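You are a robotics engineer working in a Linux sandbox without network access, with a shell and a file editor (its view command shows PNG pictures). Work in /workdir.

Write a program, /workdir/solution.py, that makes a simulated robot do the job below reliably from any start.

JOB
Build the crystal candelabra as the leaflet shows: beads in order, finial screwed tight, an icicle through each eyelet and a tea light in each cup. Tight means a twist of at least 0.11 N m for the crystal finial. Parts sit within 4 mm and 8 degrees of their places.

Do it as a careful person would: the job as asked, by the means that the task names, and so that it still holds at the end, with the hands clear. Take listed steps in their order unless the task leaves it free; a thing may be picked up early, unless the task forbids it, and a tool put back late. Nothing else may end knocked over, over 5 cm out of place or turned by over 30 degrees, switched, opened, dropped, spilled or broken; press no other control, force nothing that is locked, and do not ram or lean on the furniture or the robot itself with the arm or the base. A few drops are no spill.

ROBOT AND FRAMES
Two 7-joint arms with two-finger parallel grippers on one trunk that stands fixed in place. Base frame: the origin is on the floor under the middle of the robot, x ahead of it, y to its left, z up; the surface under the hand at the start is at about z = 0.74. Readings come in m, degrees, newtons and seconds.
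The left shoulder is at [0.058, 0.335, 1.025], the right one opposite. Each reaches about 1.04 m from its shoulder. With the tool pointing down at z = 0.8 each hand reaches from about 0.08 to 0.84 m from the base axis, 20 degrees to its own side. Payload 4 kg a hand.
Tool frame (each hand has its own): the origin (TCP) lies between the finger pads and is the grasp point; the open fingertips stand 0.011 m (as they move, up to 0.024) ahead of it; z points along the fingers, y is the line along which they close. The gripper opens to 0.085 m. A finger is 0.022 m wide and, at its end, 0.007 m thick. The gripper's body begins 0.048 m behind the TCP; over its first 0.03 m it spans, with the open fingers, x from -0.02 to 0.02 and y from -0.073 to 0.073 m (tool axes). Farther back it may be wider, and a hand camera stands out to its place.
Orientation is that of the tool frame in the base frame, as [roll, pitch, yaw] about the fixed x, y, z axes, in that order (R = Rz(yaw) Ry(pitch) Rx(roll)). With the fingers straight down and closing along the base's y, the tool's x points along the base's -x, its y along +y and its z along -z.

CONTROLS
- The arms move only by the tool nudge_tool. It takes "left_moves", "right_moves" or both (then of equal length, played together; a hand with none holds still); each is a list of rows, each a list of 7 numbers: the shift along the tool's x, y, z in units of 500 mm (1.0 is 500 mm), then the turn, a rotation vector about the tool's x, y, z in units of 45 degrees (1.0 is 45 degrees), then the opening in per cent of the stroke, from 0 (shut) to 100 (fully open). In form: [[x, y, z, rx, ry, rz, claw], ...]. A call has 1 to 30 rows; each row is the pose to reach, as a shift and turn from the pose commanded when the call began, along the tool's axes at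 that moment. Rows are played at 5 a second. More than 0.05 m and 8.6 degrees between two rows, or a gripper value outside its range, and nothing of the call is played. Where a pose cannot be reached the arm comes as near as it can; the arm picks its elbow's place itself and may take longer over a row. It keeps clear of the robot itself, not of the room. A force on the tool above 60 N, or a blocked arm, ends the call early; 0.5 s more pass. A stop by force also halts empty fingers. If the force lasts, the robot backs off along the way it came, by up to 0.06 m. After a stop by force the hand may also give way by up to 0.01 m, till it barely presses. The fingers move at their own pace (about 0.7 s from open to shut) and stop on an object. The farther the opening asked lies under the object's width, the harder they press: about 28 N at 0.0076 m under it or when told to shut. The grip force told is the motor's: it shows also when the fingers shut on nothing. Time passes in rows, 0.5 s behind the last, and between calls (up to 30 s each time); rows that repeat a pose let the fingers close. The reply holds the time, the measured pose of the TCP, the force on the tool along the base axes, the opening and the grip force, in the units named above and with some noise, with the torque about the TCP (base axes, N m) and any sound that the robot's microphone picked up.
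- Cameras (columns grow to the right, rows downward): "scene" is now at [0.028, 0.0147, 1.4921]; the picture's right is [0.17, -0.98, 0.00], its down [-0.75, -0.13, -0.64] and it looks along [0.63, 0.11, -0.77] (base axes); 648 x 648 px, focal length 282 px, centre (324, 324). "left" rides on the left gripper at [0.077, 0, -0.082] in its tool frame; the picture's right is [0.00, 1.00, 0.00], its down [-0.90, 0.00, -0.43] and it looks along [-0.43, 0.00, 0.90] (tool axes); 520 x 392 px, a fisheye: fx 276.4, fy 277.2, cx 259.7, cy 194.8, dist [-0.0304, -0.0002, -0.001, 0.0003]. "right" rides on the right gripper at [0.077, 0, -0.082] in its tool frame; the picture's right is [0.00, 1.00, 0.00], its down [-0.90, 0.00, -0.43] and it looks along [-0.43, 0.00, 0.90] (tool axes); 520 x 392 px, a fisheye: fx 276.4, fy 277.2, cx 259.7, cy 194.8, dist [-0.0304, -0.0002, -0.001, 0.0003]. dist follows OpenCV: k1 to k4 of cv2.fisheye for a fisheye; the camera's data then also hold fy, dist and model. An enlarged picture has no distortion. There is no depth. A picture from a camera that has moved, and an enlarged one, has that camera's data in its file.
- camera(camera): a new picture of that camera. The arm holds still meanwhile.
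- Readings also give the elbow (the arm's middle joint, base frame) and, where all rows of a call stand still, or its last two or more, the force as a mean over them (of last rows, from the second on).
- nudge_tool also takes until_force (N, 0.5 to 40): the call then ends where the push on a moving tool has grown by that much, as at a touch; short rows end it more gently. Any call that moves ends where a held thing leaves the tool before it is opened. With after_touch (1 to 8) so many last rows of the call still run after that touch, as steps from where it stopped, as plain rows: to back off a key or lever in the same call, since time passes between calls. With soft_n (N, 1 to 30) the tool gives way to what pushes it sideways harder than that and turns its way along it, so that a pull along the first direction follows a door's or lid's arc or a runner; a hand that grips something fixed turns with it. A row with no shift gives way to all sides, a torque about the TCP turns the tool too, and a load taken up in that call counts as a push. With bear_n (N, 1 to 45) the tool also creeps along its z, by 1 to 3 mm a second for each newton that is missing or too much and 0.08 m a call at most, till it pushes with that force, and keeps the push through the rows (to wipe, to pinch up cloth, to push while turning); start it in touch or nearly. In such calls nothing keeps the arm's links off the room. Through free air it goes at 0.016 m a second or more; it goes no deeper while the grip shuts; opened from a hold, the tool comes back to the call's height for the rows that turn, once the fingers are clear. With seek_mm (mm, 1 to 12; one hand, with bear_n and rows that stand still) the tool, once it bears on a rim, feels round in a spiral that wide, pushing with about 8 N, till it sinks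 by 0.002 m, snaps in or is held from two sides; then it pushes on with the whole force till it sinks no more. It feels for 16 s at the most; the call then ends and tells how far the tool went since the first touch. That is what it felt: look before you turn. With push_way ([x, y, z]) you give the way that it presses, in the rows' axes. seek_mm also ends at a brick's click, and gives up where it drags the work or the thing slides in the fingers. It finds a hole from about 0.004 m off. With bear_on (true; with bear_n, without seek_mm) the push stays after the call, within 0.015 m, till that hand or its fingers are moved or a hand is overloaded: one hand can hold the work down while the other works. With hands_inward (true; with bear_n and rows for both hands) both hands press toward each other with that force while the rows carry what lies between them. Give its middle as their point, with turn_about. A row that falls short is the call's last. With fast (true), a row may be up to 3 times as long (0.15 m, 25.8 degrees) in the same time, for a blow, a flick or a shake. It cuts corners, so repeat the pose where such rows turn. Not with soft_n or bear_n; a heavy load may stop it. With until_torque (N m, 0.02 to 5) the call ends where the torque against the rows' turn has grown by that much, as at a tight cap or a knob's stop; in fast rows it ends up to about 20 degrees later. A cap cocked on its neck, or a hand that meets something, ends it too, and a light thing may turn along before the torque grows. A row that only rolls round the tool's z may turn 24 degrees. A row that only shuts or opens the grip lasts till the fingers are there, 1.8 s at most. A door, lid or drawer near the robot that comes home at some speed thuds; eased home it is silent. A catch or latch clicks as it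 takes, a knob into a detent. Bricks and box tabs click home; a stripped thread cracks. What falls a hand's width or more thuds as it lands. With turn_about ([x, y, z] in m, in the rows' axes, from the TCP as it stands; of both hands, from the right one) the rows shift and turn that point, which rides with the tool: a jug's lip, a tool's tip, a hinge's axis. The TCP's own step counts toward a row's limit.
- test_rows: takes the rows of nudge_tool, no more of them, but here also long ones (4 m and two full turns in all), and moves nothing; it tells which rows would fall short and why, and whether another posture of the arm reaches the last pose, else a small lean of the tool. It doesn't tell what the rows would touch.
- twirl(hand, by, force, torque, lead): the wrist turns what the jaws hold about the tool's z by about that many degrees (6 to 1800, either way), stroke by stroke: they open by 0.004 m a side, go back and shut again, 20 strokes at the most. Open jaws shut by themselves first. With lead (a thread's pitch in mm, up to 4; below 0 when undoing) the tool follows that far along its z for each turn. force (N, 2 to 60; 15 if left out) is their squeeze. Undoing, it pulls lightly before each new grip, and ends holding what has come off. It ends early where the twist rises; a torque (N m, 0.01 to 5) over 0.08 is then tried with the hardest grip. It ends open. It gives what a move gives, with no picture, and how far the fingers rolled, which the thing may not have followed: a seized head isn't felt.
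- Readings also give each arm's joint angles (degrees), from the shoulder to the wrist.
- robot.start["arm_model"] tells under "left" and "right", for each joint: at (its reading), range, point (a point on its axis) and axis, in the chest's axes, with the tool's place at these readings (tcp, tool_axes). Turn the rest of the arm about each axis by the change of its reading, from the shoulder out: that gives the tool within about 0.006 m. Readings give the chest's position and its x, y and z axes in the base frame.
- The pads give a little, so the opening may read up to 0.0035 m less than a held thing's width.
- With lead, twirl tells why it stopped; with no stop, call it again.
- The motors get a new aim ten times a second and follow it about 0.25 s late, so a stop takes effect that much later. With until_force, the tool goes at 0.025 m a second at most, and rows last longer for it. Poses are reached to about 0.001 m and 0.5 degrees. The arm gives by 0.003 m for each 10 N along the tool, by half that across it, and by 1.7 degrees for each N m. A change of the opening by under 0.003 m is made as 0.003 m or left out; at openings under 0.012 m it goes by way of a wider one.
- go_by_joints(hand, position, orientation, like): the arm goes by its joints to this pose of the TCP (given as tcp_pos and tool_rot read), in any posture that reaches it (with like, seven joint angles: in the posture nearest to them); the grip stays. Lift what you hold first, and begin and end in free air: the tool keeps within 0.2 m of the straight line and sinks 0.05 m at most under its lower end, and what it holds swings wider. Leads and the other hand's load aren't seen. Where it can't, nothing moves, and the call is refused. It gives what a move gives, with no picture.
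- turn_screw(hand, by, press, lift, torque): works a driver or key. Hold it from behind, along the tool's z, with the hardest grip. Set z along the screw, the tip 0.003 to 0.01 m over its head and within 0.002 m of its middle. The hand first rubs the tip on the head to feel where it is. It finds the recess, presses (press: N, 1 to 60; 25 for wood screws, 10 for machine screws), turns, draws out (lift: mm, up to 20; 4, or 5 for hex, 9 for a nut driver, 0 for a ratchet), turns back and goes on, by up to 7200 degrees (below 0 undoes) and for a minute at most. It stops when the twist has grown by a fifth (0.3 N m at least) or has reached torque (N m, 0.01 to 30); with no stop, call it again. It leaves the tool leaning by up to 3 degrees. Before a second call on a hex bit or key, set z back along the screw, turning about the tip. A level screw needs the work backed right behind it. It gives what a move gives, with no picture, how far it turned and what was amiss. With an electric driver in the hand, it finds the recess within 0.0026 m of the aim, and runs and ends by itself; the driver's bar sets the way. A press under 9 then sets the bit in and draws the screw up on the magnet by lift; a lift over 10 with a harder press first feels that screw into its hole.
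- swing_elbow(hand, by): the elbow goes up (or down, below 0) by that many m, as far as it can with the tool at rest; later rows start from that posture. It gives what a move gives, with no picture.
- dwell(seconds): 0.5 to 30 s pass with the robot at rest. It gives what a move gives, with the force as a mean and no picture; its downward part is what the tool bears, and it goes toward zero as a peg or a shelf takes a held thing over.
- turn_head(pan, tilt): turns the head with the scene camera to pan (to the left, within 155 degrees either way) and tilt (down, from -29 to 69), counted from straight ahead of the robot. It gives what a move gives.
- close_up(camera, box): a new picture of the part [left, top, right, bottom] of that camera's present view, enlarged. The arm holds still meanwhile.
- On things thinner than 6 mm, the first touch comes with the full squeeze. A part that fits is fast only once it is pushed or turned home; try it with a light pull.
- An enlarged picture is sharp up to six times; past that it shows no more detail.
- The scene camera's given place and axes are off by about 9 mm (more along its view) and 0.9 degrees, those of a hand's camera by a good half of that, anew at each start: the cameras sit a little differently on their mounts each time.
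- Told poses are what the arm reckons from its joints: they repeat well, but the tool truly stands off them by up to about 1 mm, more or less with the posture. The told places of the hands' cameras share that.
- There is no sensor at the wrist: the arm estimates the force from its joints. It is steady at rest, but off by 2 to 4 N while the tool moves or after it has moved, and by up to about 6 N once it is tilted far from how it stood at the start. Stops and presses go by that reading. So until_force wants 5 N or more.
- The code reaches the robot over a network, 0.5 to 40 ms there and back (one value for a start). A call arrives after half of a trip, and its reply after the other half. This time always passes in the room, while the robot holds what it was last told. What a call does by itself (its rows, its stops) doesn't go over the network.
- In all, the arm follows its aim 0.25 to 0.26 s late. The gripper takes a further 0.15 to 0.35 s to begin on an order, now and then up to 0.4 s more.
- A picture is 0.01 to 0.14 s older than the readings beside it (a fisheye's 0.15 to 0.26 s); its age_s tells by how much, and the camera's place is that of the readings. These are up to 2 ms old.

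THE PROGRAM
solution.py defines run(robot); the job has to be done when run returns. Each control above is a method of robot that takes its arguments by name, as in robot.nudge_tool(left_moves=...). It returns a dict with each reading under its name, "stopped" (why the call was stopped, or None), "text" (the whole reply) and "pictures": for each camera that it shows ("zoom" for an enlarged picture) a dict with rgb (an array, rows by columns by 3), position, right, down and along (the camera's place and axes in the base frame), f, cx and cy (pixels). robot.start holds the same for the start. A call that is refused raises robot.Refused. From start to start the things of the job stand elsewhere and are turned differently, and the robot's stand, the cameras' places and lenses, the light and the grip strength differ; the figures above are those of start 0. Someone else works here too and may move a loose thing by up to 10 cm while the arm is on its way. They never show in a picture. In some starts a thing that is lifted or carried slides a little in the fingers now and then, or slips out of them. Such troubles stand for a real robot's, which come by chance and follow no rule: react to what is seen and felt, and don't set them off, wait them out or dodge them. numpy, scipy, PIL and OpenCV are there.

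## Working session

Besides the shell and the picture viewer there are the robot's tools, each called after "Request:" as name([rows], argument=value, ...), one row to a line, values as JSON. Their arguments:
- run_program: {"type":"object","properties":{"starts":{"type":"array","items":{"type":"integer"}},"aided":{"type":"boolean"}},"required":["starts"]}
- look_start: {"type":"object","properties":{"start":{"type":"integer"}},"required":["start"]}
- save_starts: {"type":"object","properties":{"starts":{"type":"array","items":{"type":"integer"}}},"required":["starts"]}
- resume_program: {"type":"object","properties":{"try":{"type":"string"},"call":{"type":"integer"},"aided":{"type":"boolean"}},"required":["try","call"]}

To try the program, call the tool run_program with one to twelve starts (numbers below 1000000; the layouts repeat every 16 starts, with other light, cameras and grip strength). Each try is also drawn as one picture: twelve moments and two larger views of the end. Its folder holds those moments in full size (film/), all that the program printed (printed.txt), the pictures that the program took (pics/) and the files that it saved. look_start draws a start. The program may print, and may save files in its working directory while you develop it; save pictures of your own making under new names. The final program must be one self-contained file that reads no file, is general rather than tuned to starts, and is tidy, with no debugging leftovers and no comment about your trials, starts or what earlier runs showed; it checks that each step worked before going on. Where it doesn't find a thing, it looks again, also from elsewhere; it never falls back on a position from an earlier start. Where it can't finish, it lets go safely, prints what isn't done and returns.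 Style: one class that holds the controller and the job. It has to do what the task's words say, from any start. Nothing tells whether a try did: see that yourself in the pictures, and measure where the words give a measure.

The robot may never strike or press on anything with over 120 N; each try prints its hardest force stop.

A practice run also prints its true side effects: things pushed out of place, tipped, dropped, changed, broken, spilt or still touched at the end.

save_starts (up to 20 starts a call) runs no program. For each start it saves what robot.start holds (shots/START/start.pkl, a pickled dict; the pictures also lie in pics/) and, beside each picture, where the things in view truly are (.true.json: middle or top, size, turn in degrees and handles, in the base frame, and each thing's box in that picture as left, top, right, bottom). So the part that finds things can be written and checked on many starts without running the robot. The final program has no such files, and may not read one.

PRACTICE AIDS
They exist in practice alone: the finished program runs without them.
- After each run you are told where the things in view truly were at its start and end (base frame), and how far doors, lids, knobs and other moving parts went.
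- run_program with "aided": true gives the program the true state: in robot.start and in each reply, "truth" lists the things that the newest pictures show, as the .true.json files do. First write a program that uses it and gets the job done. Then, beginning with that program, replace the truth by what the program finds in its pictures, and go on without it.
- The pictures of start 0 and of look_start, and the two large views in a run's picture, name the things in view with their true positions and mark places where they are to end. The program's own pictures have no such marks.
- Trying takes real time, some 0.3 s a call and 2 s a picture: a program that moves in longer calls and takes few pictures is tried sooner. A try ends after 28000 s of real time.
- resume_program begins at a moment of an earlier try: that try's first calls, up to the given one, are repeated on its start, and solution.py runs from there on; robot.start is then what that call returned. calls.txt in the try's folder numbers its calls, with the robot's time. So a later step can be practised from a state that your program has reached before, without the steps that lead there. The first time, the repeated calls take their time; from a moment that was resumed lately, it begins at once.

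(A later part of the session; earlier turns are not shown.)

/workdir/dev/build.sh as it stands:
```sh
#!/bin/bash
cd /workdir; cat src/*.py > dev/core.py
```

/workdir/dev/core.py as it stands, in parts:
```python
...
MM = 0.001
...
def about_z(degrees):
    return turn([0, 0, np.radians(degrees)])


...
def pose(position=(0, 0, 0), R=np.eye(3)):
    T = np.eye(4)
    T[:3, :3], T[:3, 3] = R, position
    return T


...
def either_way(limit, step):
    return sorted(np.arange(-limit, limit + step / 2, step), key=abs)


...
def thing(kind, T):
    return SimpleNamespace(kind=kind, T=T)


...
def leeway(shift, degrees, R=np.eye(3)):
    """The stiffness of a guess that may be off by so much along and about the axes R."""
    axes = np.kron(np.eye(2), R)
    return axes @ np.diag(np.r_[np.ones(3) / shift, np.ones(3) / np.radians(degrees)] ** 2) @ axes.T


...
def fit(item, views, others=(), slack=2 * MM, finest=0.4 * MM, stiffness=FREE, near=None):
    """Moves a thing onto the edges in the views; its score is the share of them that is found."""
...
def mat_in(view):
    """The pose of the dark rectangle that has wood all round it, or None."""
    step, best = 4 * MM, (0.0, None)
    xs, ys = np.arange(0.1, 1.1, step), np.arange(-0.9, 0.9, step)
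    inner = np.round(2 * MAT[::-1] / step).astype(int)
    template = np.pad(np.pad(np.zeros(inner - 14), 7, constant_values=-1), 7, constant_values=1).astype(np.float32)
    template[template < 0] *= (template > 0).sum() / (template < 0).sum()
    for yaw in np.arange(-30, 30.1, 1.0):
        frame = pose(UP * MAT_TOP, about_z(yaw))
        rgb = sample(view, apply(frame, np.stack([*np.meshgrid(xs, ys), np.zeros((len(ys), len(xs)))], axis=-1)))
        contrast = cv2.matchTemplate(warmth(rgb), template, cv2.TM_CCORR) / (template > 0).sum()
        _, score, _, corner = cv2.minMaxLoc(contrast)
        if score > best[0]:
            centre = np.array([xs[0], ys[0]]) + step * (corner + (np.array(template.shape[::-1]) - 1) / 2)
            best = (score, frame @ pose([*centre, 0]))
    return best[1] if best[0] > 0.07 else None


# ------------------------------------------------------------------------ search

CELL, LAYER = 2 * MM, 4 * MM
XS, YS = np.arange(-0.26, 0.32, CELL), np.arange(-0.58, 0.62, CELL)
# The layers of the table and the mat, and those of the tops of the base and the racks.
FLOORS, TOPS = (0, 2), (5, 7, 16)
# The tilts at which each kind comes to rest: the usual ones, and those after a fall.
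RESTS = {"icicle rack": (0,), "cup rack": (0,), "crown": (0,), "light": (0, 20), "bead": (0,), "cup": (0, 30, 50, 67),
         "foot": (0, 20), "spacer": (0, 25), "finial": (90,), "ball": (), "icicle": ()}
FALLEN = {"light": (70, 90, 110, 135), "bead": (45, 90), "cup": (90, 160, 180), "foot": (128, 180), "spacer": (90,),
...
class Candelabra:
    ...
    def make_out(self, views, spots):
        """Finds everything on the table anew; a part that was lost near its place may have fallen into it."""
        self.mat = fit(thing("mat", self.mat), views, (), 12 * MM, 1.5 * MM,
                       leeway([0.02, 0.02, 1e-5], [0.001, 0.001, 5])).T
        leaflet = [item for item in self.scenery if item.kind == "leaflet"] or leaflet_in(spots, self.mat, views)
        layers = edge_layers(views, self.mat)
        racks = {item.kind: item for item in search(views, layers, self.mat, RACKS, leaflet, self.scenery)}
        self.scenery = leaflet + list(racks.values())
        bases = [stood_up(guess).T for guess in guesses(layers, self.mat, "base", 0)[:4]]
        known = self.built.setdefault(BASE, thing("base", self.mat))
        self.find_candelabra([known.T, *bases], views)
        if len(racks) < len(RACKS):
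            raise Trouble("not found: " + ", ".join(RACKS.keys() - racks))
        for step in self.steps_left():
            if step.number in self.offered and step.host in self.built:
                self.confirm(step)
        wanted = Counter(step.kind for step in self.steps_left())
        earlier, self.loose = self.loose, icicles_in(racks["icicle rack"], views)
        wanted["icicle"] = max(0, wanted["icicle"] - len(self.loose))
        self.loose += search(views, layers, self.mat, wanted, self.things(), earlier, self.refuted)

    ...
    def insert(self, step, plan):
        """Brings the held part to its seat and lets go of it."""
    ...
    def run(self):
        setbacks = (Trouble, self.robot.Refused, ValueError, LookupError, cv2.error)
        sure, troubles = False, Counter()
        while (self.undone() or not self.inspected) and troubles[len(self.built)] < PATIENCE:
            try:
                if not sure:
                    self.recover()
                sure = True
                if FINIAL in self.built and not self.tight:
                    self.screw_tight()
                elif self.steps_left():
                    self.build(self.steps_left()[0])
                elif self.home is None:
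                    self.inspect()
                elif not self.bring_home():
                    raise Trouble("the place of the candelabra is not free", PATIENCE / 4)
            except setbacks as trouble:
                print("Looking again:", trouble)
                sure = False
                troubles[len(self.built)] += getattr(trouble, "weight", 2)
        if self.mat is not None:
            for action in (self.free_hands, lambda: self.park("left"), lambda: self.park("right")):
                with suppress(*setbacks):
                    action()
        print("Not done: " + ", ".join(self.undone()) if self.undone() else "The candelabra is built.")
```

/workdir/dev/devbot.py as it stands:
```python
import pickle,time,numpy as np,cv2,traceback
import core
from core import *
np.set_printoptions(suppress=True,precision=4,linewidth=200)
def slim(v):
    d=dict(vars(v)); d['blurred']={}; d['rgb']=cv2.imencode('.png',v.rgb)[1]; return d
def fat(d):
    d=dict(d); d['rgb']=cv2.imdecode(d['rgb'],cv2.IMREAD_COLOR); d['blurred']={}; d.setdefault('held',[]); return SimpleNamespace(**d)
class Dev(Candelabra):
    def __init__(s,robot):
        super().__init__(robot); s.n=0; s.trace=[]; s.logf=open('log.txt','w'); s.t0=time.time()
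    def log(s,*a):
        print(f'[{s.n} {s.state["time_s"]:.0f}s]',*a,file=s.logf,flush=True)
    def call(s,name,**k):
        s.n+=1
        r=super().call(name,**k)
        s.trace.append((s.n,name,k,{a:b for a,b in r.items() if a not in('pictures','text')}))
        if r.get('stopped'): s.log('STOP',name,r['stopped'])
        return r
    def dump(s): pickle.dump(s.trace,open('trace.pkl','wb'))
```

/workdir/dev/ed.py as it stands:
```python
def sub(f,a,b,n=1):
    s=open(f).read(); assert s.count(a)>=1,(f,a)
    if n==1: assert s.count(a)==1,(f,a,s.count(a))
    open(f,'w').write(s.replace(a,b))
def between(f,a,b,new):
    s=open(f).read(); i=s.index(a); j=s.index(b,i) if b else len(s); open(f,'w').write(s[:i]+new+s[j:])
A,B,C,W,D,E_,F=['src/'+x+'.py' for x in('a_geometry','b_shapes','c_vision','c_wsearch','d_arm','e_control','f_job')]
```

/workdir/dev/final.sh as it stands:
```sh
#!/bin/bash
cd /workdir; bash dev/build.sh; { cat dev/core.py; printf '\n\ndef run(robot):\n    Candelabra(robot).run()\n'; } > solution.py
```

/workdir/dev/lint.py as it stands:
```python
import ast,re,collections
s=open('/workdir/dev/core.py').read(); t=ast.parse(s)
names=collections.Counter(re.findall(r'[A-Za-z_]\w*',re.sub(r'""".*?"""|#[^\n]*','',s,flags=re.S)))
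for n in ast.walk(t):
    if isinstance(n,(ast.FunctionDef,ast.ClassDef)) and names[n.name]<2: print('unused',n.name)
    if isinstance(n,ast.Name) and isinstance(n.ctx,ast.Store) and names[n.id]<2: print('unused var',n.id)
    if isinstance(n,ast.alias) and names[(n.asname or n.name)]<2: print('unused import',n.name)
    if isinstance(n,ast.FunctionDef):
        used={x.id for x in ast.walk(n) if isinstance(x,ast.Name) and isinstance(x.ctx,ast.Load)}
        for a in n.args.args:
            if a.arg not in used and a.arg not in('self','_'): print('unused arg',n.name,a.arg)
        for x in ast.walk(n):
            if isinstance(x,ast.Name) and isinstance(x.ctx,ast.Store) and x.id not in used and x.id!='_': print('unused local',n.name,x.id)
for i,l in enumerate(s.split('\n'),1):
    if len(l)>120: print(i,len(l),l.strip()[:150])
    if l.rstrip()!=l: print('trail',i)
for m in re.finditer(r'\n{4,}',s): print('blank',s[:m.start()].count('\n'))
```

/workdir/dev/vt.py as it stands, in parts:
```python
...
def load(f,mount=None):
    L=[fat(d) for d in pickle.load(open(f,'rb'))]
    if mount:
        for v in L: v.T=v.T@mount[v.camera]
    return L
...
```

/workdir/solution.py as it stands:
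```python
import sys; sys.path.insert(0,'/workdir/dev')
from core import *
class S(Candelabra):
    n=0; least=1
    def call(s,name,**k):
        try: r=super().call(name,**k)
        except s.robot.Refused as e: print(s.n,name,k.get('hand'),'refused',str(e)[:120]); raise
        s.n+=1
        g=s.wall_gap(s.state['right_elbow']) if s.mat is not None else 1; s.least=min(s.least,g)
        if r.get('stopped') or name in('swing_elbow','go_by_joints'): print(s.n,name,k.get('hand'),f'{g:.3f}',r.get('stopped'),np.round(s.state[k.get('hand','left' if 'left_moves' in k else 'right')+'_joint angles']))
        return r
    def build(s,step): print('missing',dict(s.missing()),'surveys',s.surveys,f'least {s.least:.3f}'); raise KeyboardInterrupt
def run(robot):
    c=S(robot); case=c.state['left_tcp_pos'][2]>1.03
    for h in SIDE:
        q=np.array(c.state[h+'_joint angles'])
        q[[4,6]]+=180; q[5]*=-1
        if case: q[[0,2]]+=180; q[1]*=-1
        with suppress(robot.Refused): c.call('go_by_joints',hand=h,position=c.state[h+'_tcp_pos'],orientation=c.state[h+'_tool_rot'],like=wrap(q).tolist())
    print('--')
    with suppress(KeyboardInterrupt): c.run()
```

```bash
cd /workdir; cat src/c_wsearch.py
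```

```text
# ------------------------------------------------------------------------ search

CELL, LAYER = 2 * MM, 4 * MM
XS, YS = np.arange(-0.26, 0.32, CELL), np.arange(-0.58, 0.62, CELL)
# The layers of the table and the mat, and those of the tops of the base and the racks.
FLOORS, TOPS = (0, 2), (5, 7, 16)
# The tilts at which each kind comes to rest: the usual ones, and those after a fall.
RESTS = {"icicle rack": (0,), "cup rack": (0,), "crown": (0,), "light": (0, 20), "bead": (0,), "cup": (0, 30, 50, 67),
         "foot": (0, 20), "spacer": (0, 25), "finial": (90,), "ball": (), "icicle": ()}
FALLEN = {"light": (70, 90, 110, 135), "bead": (45, 90), "cup": (90, 160, 180), "foot": (128, 180), "spacer": (90,),
          "finial": (0, 70, 110), "ball": (0, 45, 90), "icicle": (86,)}
RACKS = {"icicle rack": 1, "cup rack": 1}
EITHER_END = ("bead", "ball", "spacer")
ROUND = {"bead": 14 * MM, "ball": 19 * MM, "cup": 30 * MM}
YAWS = {"crown": np.arange(0, 90, 6), "base": np.arange(0, 90, 3), "icicle rack": (-3, 0, 3), "cup rack": (-2, 0, 2)}
TEAL = 0.12
TINTS = {"bead": (TEAL, 1), "icicle": (TEAL, 1), "light": (-1, TEAL), "icicle rack": (-1, TEAL), "cup rack": (-1, TEAL)}


def edge_layers(views, frame):
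    """For level planes from the table up: the edge directions that the views agree on."""
    heights = TABLE_TOP + LAYER * np.arange(21)
    sums = np.zeros((len(heights), len(YS), len(XS), 3), np.float32)
    plane = pose([*frame[:2, 3], MAT_TOP + 15 * MM], frame[:3, :3])
    for view in views:
        eye = apply(inverse(plane), view.T[:3, 3])
        corners = (np.array(list(product((0, view.rgb.shape[1]), (0, view.rgb.shape[0])))) - view.centre) / view.f
        rays = np.c_[corners, np.ones(4)] @ (plane[:3, :3].T @ view.T[:3, :3]).T
        spots = eye[:2] + rays[:, :2] * eye[2] / np.maximum(-rays[:, 2:], 0.3)
        low = np.max([spots.min(0), eye[:2] - 1.3 * eye[2], [XS[0] - 0.03, YS[0] - 0.03]], axis=0)
        high = np.min([spots.max(0), eye[:2] + 1.3 * eye[2], [XS[-1] + 0.03, YS[-1] + 0.03]], axis=0)
        if (high - low).min() < 0.02:
            continue
        us, vs = np.arange(low[0], high[0], MM), np.arange(low[1], high[1], MM)
        rgb, valid = top_view(view, plane, us, vs, blur=1)
        dx, dy = (cv2.Sobel(np.sqrt(rgb + 8), -1, *order) / 8 for order in ((1, 0), (0, 1)))
        tensor = [cv2.transform(part, np.ones((1, 3))) for part in (dx * dx - dy * dy, 2 * dx * dy, dx * dx + dy * dy)]
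        tensor = cv2.GaussianBlur(cv2.merge(tensor), (0, 0), 1)
        steep = eye[2] ** 2 / (eye[2] ** 2 + (us - eye[0]) ** 2 + (vs[:, None] - eye[1]) ** 2)
        field = np.dstack([tensor[..., :2] / (tensor[..., 2:] + 0.2 ** 2), np.ones(valid.shape)])
        field = (field * (valid * steep ** 3)[..., None]).astype(np.float32)
        for total, height in zip(sums, heights):
            scale = 1 - (height - plane[2, 3]) / eye[2]
            corner = (eye[:2] + scale * (low - eye[:2]) - [XS[0], YS[0]]) / CELL
            start = np.clip(corner, 0, total.shape[1::-1]).astype(int)
            part = total[start[1]:start[1] + len(vs), start[0]:start[0] + len(us)]
            if part.size:
                part += cv2.warpAffine(field, np.c_[np.eye(2) * scale * MM / CELL, corner - start], part.shape[1::-1])
        view.blurred.clear()
    return np.moveaxis(sums[..., :2] / (sums[..., 2:] + 0.05), -1, 1).copy()


@lru_cache(None)
def template(kind, tilt, yaw):
    """A pose at rest on the origin, and for its edges from above: cell, layer and direction."""
    form, R = shape(kind), about_z(yaw) @ about_y(tilt)
    T = pose(-np.r_[(R @ form.centre)[:2], (form.edges[:, :3] @ R[2]).min()], R)
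    points, across = outline(thing(kind, T), UP * 0.4)
    low = np.flatnonzero(points[:, 2] < 14.4 * LAYER)
    chosen = np.random.default_rng(0).permutation(low)[:60]
    twice = 2 * np.arctan2(across[chosen, 1], across[chosen, 0])
    return T, np.round(points[chosen] / [CELL, CELL, LAYER]).astype(int), np.c_[np.cos(twice), np.sin(twice)]


def guesses(layers, frame, kind, tilt, floors=FLOORS):
    """Likely poses of a kind at one tilt in edge layers, the likeliest first."""
    best, winner, options = np.zeros(layers.shape[2:], np.float32), np.zeros(layers.shape[2:], int), []
    for floor in FLOORS[1:] if kind in BLOCKS else floors:
        step = 360 if tilt in (0, 180) else 45 if tilt < 30 or kind in ("bead", "ball") else 15
        for yaw in YAWS.get(kind, range(0, 360, step)):
            T, cells, ways = template(kind, tilt, yaw)
            score = np.zeros_like(best)
            for (i, j, k), way in zip(cells, ways):
                if abs(i) < len(XS) and abs(j) < len(YS) and k + floor < len(layers):
                    target = score[max(0, -j):len(YS) - max(0, j), max(0, -i):len(XS) - max(0, i)]
                    for layer, weight in zip(layers[k + floor], way / len(ways)):
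                        cv2.scaleAdd(layer[max(0, j):len(YS) + min(0, j), max(0, i):len(XS) + min(0, i)],
                                     weight, target, target)
            winner[score > best] = len(options)
            np.maximum(best, score, out=best)
            options.append(shifted(T, UP * (TABLE_TOP + floor * LAYER - frame[2, 3])))
    rows, columns = np.nonzero((best == cv2.dilate(best, np.ones((13, 13)))) & (best > 0.15))
    order = np.argsort(-best[rows, columns])[:80]
    return [thing(kind, frame @ shifted(options[winner[j, i]], [XS[i], YS[j], 0]))
            for j, i in zip(rows[order], columns[order])]


def best_views(views, item, count):
    """The pictures of a thing from up to count places, steep ones first and well apart."""
    centre, radius, places = middle(item), shape(item.kind).radius, {}
    probes = centre + 0.6 * radius * np.array([[0, 0, 0], [1, 0, 0], [-1, 0, 0], [0, 1, 0], [0, -1, 0]])
    for view in views:
        seen = in_picture(view, probes)
        if seen.any():
            seen &= ~behind_hands(probes, view.T[:3, 3], view.hands)
            place = places.setdefault(tuple(np.round(view.T[:3, 3], 2)), SimpleNamespace(views=[], seen=False))
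            place.views.append(view)
            place.seen |= seen
    ways = {eye: unit(eye - centre) for eye, place in places.items() if place.seen.sum() >= 3}
    chosen = []
    while ways and len(chosen) < count:
        eye = max(ways, key=lambda eye: min([30, *(angle(ways[eye], way) for _, way in chosen)])
                  - 0.5 * angle(ways[eye], UP))
        chosen.append((eye, ways.pop(eye)))
    return [view for eye, _ in chosen for view in places[eye].views]


def colours_at(points, views, others=()):
    """The colours of points in each view; not a number where the view does not show them."""
    colours = np.full((len(views), len(points), 3), np.nan, np.float32)
    for view, row in zip(views, colours):
        seen, eye = np.flatnonzero(in_picture(view, points)), view.T[:3, 3]
        if len(seen):
            row[seen] = sample(view, points[None, seen], 1)[0]
            row[seen[behind_things(points[seen], eye, others) | behind_hands(points[seen], eye, view.hands)]] = np.nan
    return colours


def tealness(item, views, others=()):
    """How teal a thing's outside looks: near 0 for grey, about 0.4 for the teal crystal."""
    cloud = shape(item.kind).cloud
    points = apply(item.T, cloud[cloud[:, 2] > 0.75 * shape(item.kind).height] if item.kind == "icicle" else cloud)
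    return -float(np.nanmedian([0, *warmth(colours_at((points + points.mean(0)) / 2, views, others)).flat]))


def icicles_by_colour(views, known, count):
    """Likely poses of icicles that lie anyhow: a teal head that the views agree on, and a teal line from it."""
    def agreed(groups):
        teal = -warmth(colours_at(groups.reshape(-1, 3), views, known))
        return ((teal > TEAL).sum(0) / (np.isfinite(teal).sum(0) + 1.5)).reshape(groups.shape[:2]).mean(1)

    heads, ball = [], (CORNERS - 0.5) * 6 * MM
    for view in views:
        teal = -warmth(cv2.blur(view.rgb, (3, 3))[::3, ::3].astype(np.float32)) > TEAL
        depth = cv2.distanceTransform(teal.astype(np.uint8), cv2.DIST_L2, 3) * 3 / view.f * (view.T[2, 3] - MAT_TOP)
        for pixel in np.argwhere((depth > 3 * MM) & (depth == cv2.dilate(depth, np.ones((15, 15)))))[:20, ::-1] * 3:
            ray = view.T[:3, :3] @ [*(pixel - view.centre) / view.f, 1]
            points = view.T[:3, 3] + np.outer(np.arange(MAT_TOP, MAT_TOP + 0.07, 3 * MM) - view.T[2, 3], ray / ray[2])
            worth = agreed(points[:, None] + ball)
            heads.append((worth.max(), points[np.argmax(worth)]))
    while heads and count:
        head, count = max(heads, key=lambda pair: pair[0])[1], count - 1
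        heads = [pair for pair in heads if np.linalg.norm(pair[1] - head) > 0.012]
        poses = [pose(head - R @ band_of("icicle"), R) for R in leanings(180, 4)]
        spikes = np.array([apply(T, np.outer(np.arange(8, 44, 7) * MM, UP)) for T in poses])
        yield thing("icicle", poses[np.argmax(agreed(spikes) * (spikes[:, 0, 2] > TABLE_TOP - 3 * MM))])


def around_of(item, things, gap=0.06):
    """The other things that stand near enough to hide some of a thing."""
    reach = shape(item.kind).radius + gap
    return [other for other in without(things, item)
            if np.linalg.norm((middle(other) - middle(item))[:2]) < shape(other.kind).radius + reach]


def find_axis(item, views, others, step):
    """Refits a thing with a round outline, starting from the directions of its axis that fit best."""
    pivot = UP * ROUND[item.kind]
    tried = [thing(item.kind, pose(apply(item.T, pivot) - R @ pivot, R)) for R in leanings(90, step)]
    tried.sort(key=lambda guess: -merit(guess, views, others, MM))
    fits = [fit(guess, views, others, MM, 0.5 * MM) for guess in tried[:6] + [item]]
    return max(fits, key=lambda found: merit(found, views, others, 0.5 * MM))


def find_lean(item, views, others):
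    """Refits a thing, starting from leans to all sides."""
    leans = [np.eye(3)] + [turn(about_z(yaw)[:, 0] * np.radians(16)) for yaw in range(0, 360, 60)]
    fits = [fit(thing(item.kind, turned(item.T, R, middle(item))), views, others, 3 * MM) for R in leans]
    return max(fits, key=lambda found: merit(found, views, others, 0.5 * MM))


def find_detail(item, views, others, near):
    """Shifts a thing onto its edges near a point, starting also from all round it if they do not fit at once."""
    fits = []
    for at in [(0, 0), *around(3.5 * MM, 0), *around(5 * MM, 45)]:
        guess = thing(item.kind, shifted(item.T, [*at, 0]))
        fits.append(fit(guess, views, others, 3 * MM, stiffness=leeway(4 * MM, 0.01), near=near))
        if fits[0].score > 0.55:
            break
    return max(fits, key=lambda found: found.score - np.linalg.norm(found.T - item.T) / 0.1)


def find_tip(item, view, axis):
    """An icicle seen from the side, swung about an axis through its head until its tip lies where the teal ends."""
    head = apply(item.T, band_of("icicle"))
    if not 60 < angle(item.T[:3, 2], view.T[:3, 3] - head) < 100:
        return item
    swings = np.array(either_way(25, 1))
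    poses = [turned(item.T, turn(axis * np.radians(degrees)), head) for degrees in swings]
    across = np.outer(either_way(2 * MM, 0.5 * MM), axis)
    probes = np.array([apply(T, UP * z) + across for T in poses for z in (MM, -MM)])
    teal = np.clip(-warmth(sample(view, probes)).min(1), 0, 0.25)
    contrast = teal[::2] - teal[1::2] - 0.003 * np.abs(swings)
    best = np.argmax(contrast)
    return thing(item.kind, poses[best]) if contrast[best] > 0.08 and abs(swings[best]) > 2 else item


def merit(item, views, others, slack):
    """How many more of a thing's edge points meet an edge than would by chance."""
    total = 0.0
    for view in views:
        points, across = seen_outline(item, view, others)
        if len(points):
            miss, clear = find_edges(view, points, across, slack)
            total += (clear * np.exp(-0.5 * (miss / slack) ** 2) - 0.35).sum()
    return total


def in_place(due, views, others, doubt=1):
    """A thing as it is seen, if that is upright and where it is due; else None.  Far views leave more doubt."""
    seen = fit(due, views, others, 3 * MM, stiffness=leeway(3 * MM, 5))
    off = (middle(seen) - middle(due)) / [3.5 * MM, 3.5 * MM, 6 * MM]
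    there = seen.score > 0.52 - 0.07 * doubt and (due.kind != "icicle" or tealness(seen, views) > TEAL)
    return seen if there and max(np.linalg.norm(off), tilt_of(seen) / 7) < doubt else None


def floor_under(points, mat, rim=2 * MM):
    """The height of the mat or the table under points."""
    return np.where((np.abs(apply(inverse(mat), points)[..., :2]) < MAT + rim).all(-1), MAT_TOP, TABLE_TOP)


def hovering(item, mat):
    """How far a thing is over the mat or the table; the mat's edge is given the benefit of the doubt."""
    points = cloud_of([item])[1:]
    return np.clip(0, *((points[:, 2] - floor_under(points, mat, rim)).min() for rim in (3 * MM, -3 * MM)))


def settled(item, mat, within=4.5 * MM):
    """A thing that was seen to be nearly on the mat, the table or its rack, set right on it."""
    gap = hovering(item, mat) - 8 * MM * hangs(item)
    return thing(item.kind, shifted(item.T, -UP * gap * (abs(gap) < within)))


def overlaps(item, things, margin):
    """Whether a thing's middle lies in another, seen from above."""
    for other in things:
        offset = apply(inverse(other.T), middle(item))
        if other.kind == "leaflet":
            if offset[0] > -8 * MM and abs(offset[1]) < BLOCKS["leaflet"][1][1] * MM:
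                return True
        elif other.kind in BLOCKS or other.kind == "base":
            cloud = shape(other.kind).cloud
            if ((offset > cloud.min(0) - margin) & (offset < cloud.max(0) + margin))[:2].all():
                return True
        elif (np.linalg.norm((middle(other) - middle(item))[:2]) < 0.75 * shape(other.kind).width + margin
              and abs(middle(other)[2] - middle(item)[2]) < 0.05):
            return True
    return False


def search(views, layers, mat, wanted, known, earlier, refuted=()):
    """Finds up to the wanted number of each kind: where they were, as they mostly rest, in any way, on other things.
    A find counts less each time that it came to nothing before."""
    def fresh(kind, count, fallen=True, floors=FLOORS):
        stands = [item for item in known if floors == TOPS and item.kind in ("base", *RACKS)]
        taken = found + [item for item in known if not among(item, stands)]
        for tilt in RESTS[kind] + FALLEN.get(kind, ()) * fallen:
            free = (guess for guess in guesses(layers, mat, kind, tilt, floors) if not overlaps(guess, taken, 2 * MM))
            yield from islice((guess for guess in free if not stands or overlaps(guess, stands, 0)), count)

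    def anyhow(kind, count):
        if kind == "icicle":
            yield from icicles_by_colour(views, known + found, count + 10)
        yield from chain(fresh(kind, count + 3, floors=TOPS), fresh(kind, count + 30))

    parts, found = [item for item in known if item.kind in FALLEN], []
    rounds = [(0.55, lambda kind, _: [item for item in earlier if item.kind == kind]),
              (0.60, lambda kind, count: fresh(kind, count + 3, False)),
              (0.56, lambda kind, count: fresh(kind, count + 6)),
              (0.47, anyhow)]
    for (least, candidates), kind in product(rounds, RESTS):
        missing, fits = wanted.get(kind, 0) - sum(item.kind == kind for item in found), []
        for guess in candidates(kind, missing) if missing else ():
            item = examined(guess, views, mat, known + found)
            item.score -= 0.1 * sum(other.kind == kind and overlaps(item, [other], 0) for other in refuted)
            if item.score > least and not overlaps(item, parts + found, 0):
                rivals = [other for other in fits if overlaps(item, [other], 0)]
                if all(item.score > other.score for other in rivals):
                    fits = [other for other in fits if not among(other, rivals)] + [item]
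            if sum(item.score > 0.76 for item in fits) >= missing:
                break
        found += sorted(fits, key=lambda item: -item.score)[:missing]
    return [settled(stood_up(item) if tilt_of(item) < 7 and item.kind != "crown" else item, mat, 10 * MM)
            for item in found]


def examined(guess, views, mat, things):
    """A guess fitted to its best pictures, scoring more if it rests as usual and nothing if it cannot be that thing."""
    seen, others = best_views(views, guess, 4), around_of(guess, things, 0.02)
    low, high = TINTS.get(guess.kind, (-0.13, TEAL))
    if not low < tealness(guess, seen, others) < high:
        seen = []
    item = fit(guess, seen, others, 2.5 * MM, 0.7 * MM)
    if item.kind in ROUND and 0.42 < item.score < 0.66:
        item = fit(find_axis(item, best_views(views, item, 3), others, 18), seen, others, MM, 0.7 * MM)
    item.score *= item.score * item.count > 60
    item.score += 0.1 * any(abs(tilt_of(item) - tilt) < 12 for tilt in RESTS[item.kind])
    item.score -= 0.15 * (abs(hovering(item, mat)) > 10 * MM)
    return item


def holes_of(rack):
    """Icicles as they would hang in each hole of their rack."""
    return [thing("icicle", rack.T @ pose(np.array([x, 0, 8]) * MM)) for x in (-63, -21, 21, 63)]


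def icicles_in(rack, views):
    """The icicles that hang in their rack."""
    found = []
    for guess in holes_of(rack):
        seen = best_views(views, guess, 4)
        if tealness(guess, seen) > TEAL:
            found.append(fit(guess, seen, [rack], stiffness=leeway([3 * MM, 3 * MM, 1e-5], 0.001)))
    return found


def leaflet_in(points, mat, views):
    """The leaning leaflet behind the mat, from points in space, in a list that is empty if there is none."""
    lean = np.radians(30)
    x, y, z = apply(inverse(mat), points).T
    keep = (x > MAT[0]) & (x < 0.45) & (np.abs(y + 0.05) < 0.42) & (z > 0.012) & (z < 0.27)
    foot, y = (x - (z + MAT_TOP - TABLE_TOP) * np.tan(lean))[keep], y[keep]
    if len(y) < 60:
        return []
    line = [np.median(foot), 0]
    for spread in (0.01, 0.002):
        line = least_squares(lambda q: (foot - q[0] - q[1] * y) / spread, line, loss="cauchy").x
    y = y[np.abs(foot - line[0] - line[1] * y) < 3 * MM]
    centre = np.percentile(y, [0.5, 99.5]).mean()
    R = about_z(-np.degrees(np.arctan(line[1]))) @ turn([0, lean, 0])
    T = mat @ pose([line[0] + line[1] * centre, centre, TABLE_TOP - MAT_TOP], R)
    stiffness = leeway([0.002, 0.03, 0.002], [0.1, 0.1, 0.5], T[:3, :3])
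    return [fit(thing("leaflet", T), views, (), 8 * MM, 2 * MM, stiffness)]
```

```bash
cd /workdir; cat o1.txt o2.txt | sort -k4 -n -r | head -6; ls runs/*/scan1.pkl 2>/dev/null | tail -8; cat dev/resurvey.py | head -12; cat > /tmp/mt.py <<'E'
import sys; sys.path.insert(0,'/workdir/dev')
from core import *
import pickle,glob,time
for f in sys.argv[1:]:
    d=pickle.load(open(f,'rb')); views=d['views']; 
    for v in views:
        v.blurred={}
        if v.rgb.ndim==1: v.rgb=cv2.imdecode(v.rgb,1)
    L=leeway([0.02, 0.02, 1e-5], [0.001, 0.001, 5]); true=fit(thing('mat',d['mat']),views,(),12*MM,1.5*MM,L); print(f,round(true.score,2))
    for slack in (12,24):
        out=[]; t=time.time()
        for r in (.03,.045,.06):
            out.append([round(1e3*np.linalg.norm((fit(thing('mat',true.T@pose(r*about_z(a)[:,0],about_z(2))),views,(),slack*MM,1.5*MM,L).T-true.T)[:3,3])) for a in range(0,360,60)])
        print(slack,out,f'{(time.time()-t)/18:.1f}s',flush=True)
E
timeout 560 python /tmp/mt.py runs/040_start74/scan5.pkl
```

```text
8 2008 mat 41 heads 0 stations 14 looks 82 least 60 apart 185 wall 262 
6 3014 mat 36 heads 0 stations 14 looks 82 least 60 apart 180 wall 174 
10 3050 mat 35 heads 0 stations 14 looks 81 least 60 apart 159 wall 226 
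5 2005 mat 33 heads 0 stations 14 looks 82 least 60 apart 184 wall 192 
7 2023 mat 31 heads 0 stations 14 looks 82 least 60 apart 176 wall 119 
8 2024 mat 29 heads 0 stations 14 looks 82 least 60 apart 181 wall 120 
runs/028_start68/scan1.pkl
runs/029_start71/scan1.pkl
runs/029_start74/scan1.pkl
runs/029_start78/scan1.pkl
runs/029_start80/scan1.pkl
runs/029_start83/scan1.pkl
runs/029_start84/scan1.pkl
runs/035_start107/scan1.pkl
# make_out on saved scans: python dev/resurvey.py run:scan ...
from vt import *
for a in sys.argv[1:]:
    run,n=a.split(':'); S=pickle.load(open(f'/workdir/runs/{run}/scan{n}.pkl','rb')); V=[fat(d) for d in S.pop('views')]; spots=S.pop('spots')
    c=Candelabra(SimpleNamespace(start=pickle.load(open('/workdir/shots/107/start.pkl','rb')))); vars(c).update(S); t=time.time(); c.make_out(V,spots); K=os.environ.get('K')
    print(a,f'{time.time()-t:.0f}s',' '.join(f'{i.kind}{np.round(middle(i),3).tolist()}@{tilt(i):.0f}' for i in c.loose if K and i.kind in K),len(c.loose),'missing',dict(c.missing()),flush=True)Traceback (most recent call last):
  File "/tmp/mt.py", line 7, in <module>
    v.blurred={}
    ^^^^^^^^^
AttributeError: 'dict' object has no attribute 'blurred' and no __dict__ for setting new attributes
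```

```bash
cd /workdir; cat > /tmp/mt.py <<'E'
import sys; sys.path.insert(0,'/workdir/dev')
from vt import *
for f in sys.argv[1:]:
    d=pickle.load(open(f,'rb')); views=[fat(x) for x in d['views']]
    L=leeway([0.02, 0.02, 1e-5], [0.001, 0.001, 5]); true=fit(thing('mat',d['mat']),views,(),12*MM,1.5*MM,L); print(f,round(true.score,2))
    for slack in (12,24):
        out=[]; t=time.time()
        for r in (.03,.045,.06):
            out.append([round(1e3*np.linalg.norm((fit(thing('mat',true.T@pose(r*about_z(a)[:,0],about_z(2))),views,(),slack*MM,1.5*MM,L).T-true.T)[:3,3])) for a in (0,90,180,270,45,225)])
        print(slack,out,f'{(time.time()-t)/18:.1f}s',flush=True)
E
ls runs/029_start{71,78,80,83}/scan0.pkl; timeout 560 python /tmp/mt.py runs/029_start{71,78}/scan0.pkl > /tmp/m1.txt 2>&1 & timeout 560 python /tmp/mt.py runs/029_start{80,83}/scan0.pkl; wait; cat /tmp/m1.txt
```

```text
Traceback (most recent call last):
  File "/tmp/mt.py", line 4, in <module>
    d=pickle.load(open(f,'rb')); views=[fat(x) for x in d['views']]
                  ~~~~^^^^^^^^
FileNotFoundError: [Errno 2] No such file or directory: 'runs/029_start71/scan0.pkl'ls: cannot access 'runs/029_start71/scan0.pkl': No such file or directory
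ls: cannot access 'runs/029_start78/scan0.pkl': No such file or directory
ls: cannot access 'runs/029_start80/scan0.pkl': No such file or directory
ls: cannot access 'runs/029_start83/scan0.pkl': No such file or directory
Traceback (most recent call last):
  File "/tmp/mt.py", line 4, in <module>
    d=pickle.load(open(f,'rb')); views=[fat(x) for x in d['views']]
                  ~~~~^^^^^^^^
FileNotFoundError: [Errno 2] No such file or directory: 'runs/029_start80/scan0.pkl'
```

```bash
cd /workdir; ls -la runs/029_start{71,78,80,83}/scan1.pkl; timeout 560 python /tmp/mt.py runs/029_start{71,78}/scan1.pkl > /tmp/m1.txt 2>&1 & timeout 560 python /tmp/mt.py runs/029_start{80,83}/scan1.pkl; wait; cat /tmp/m1.txt
```

```text
-rw-r--r-- 1 agent agent 5280907 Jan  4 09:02 runs/029_start71/scan1.pkl
-rw-r--r-- 1 agent agent 6624925 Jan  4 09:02 runs/029_start78/scan1.pkl
-rw-r--r-- 1 agent agent 5384139 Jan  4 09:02 runs/029_start80/scan1.pkl
-rw-r--r-- 1 agent agent 7223665 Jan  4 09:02 runs/029_start83/scan1.pkl
runs/029_start80/scan1.pkl 0.3
12 [[30, 17, 25, 17, 30, 25], [30, 45, 38, 57, 30, 25], [67, 74, 64, 58, 50, 68]] 0.7s
24 [[30, 17, 25, 25, 30, 25], [30, 17, 25, 25, 30, 25], [74, 13, 25, 58, 30, 25]] 0.9s
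runs/029_start83/scan1.pkl 0.78
12 [[33, 0, 41, 0, 1, 0], [46, 37, 41, 69, 37, 41], [53, 65, 53, 69, 46, 79]] 0.7s
24 [[21, 0, 0, 0, 0, 0], [28, 0, 41, 0, 23, 0], [47, 14, 41, 69, 28, 41]] 0.9s
runs/029_start71/scan1.pkl 0.74
12 [[25, 0, 40, 34, 0, 0], [53, 18, 40, 41, 29, 54], [59, 37, 71, 42, 54, 58]] 0.7s
24 [[25, 0, 0, 0, 0, 0], [53, 0, 40, 0, 25, 0], [53, 0, 65, 36, 52, 40]] 0.9s
runs/029_start78/scan1.pkl 0.78
12 [[27, 0, 17, 0, 0, 0], [54, 45, 49, 55, 36, 43], [55, 49, 58, 64, 53, 74]] 0.7s
24 [[20, 0, 0, 0, 0, 0], [36, 0, 17, 0, 22, 0], [54, 0, 52, 65, 36, 10]] 0.9s
```

```bash
cd /workdir; cat > /tmp/e1.py <<'E'
import sys; sys.path.insert(0,'/workdir/dev')
from ed import *
sub(C,'''    return best[1] if best[0] > 0.07 else None
''','''    return best[1] if best[0] > 0.07 else None


def mat_near(T, views):
    """The pose of the mat from a rough one, starting also from all round that if its edges do not fit at once."""
    fits, level = [], leeway([0.02, 0.02, 1e-5], [0.001, 0.001, 5])
    for at in sorted(product(either_way(0.04, 0.02), repeat=2), key=np.linalg.norm):
        fits.append(fit(thing("mat", T @ pose([*at, 0])), views, (), 12 * MM, 1.5 * MM, level))
        if fits[-1].score > 0.7:
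            break
    return max(fits, key=lambda found: found.score).T
''')
sub(E_,'''        self.mat = fit(thing("mat", self.mat), views, (), 12 * MM, 1.5 * MM,
                       leeway([0.02, 0.02, 1e-5], [0.001, 0.001, 5])).T
''','''        self.mat = mat_near(self.mat, views)
''')
sub(F,'''        setbacks = (Trouble, self.robot.Refused, ValueError, LookupError, cv2.error)
''','''        setbacks = (Trouble, self.robot.Refused, ValueError, TypeError, LookupError, ArithmeticError, cv2.error)
''')
E
python /tmp/e1.py; bash dev/build.sh
cat > /tmp/mt.py <<'E'
import sys; sys.path.insert(0,'/workdir/dev')
from vt import *
for f in sys.argv[1:]:
    d=pickle.load(open(f,'rb')); views=[fat(x) for x in d['views']]; n=int(f.split('start')[1].split('/')[0]); w=pickle.load(open(f'/workdir/dev/world{n%16}.pkl','rb'))['mat']
    L=leeway([0.02, 0.02, 1e-5], [0.001, 0.001, 5]); t=time.time(); T=mat_near(d['mat'],views); t=time.time()-t; true=fit(thing('mat',T),views,(),3*MM,1.5*MM,L); e=lambda A:round(1e3*np.linalg.norm((A-true.T)[:3,3]))
    print(n,round(true.score,2),f'{t:.0f}s first',e(d['mat']),'world',e(w),[e(mat_near(true.T@pose(.05*about_z(a)[:,0],about_z(2)),views)) for a in (0,90,180,270,45,225)],flush=True)
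E
L=($(ls runs/02[89]_*/scan1.pkl runs/035*/scan1.pkl)); n=${#L[@]}; timeout 560 python /tmp/mt.py ${L[@]:0:n/2} > /tmp/m1.txt 2>&1 & timeout 560 python /tmp/mt.py ${L[@]:n/2}; wait; cat /tmp/m1.txt
```

```text
71 0.74 1s first 4 world 2 [0, 0, 0, 0, 0, 0]
74 0.77 1s first 13 world 25 [0, 0, 0, 0, 0, 0]
78 0.78 1s first 7 world 2 [0, 0, 0, 0, 0, 0]
80 0.78 4s first 24 world 2 [0, 0, 0, 0, 0, 0]
83 0.78 1s first 12 world 2 [0, 0, 0, 0, 0, 0]
84 0.82 1s first 13 world 1 [0, 0, 0, 0, 0, 0]
107 0.82 1s first 0 world 0 [0, 0, 0, 0, 0, 0]
2003 0.82 1s first 10 world 1 [0, 0, 0, 0, 0, 0]
2009 0.76 1s first 14 world 1 [0, 0, 0, 0, 0, 0]
2010 0.73 1s first 10 world 24 [0, 0, 0, 0, 0, 0]
2011 0.84 1s first 8 world 1 [0, 0, 0, 0, 0, 0]
2013 0.79 1s first 10 world 0 [0, 0, 0, 0, 0, 0]
68 0.73 1s first 17 world 1 [0, 0, 0, 0, 0, 0]
```

```bash
cd /workdir; bash dev/final.sh; cp solution.py /tmp/versions/v045.py; cp -r src /tmp/versions/src045; python -c "import solution; print('ok')"; python dev/lint.py; awk 'length>120' solution.py
```

```text
ok
unused Candelabra
unused run
```

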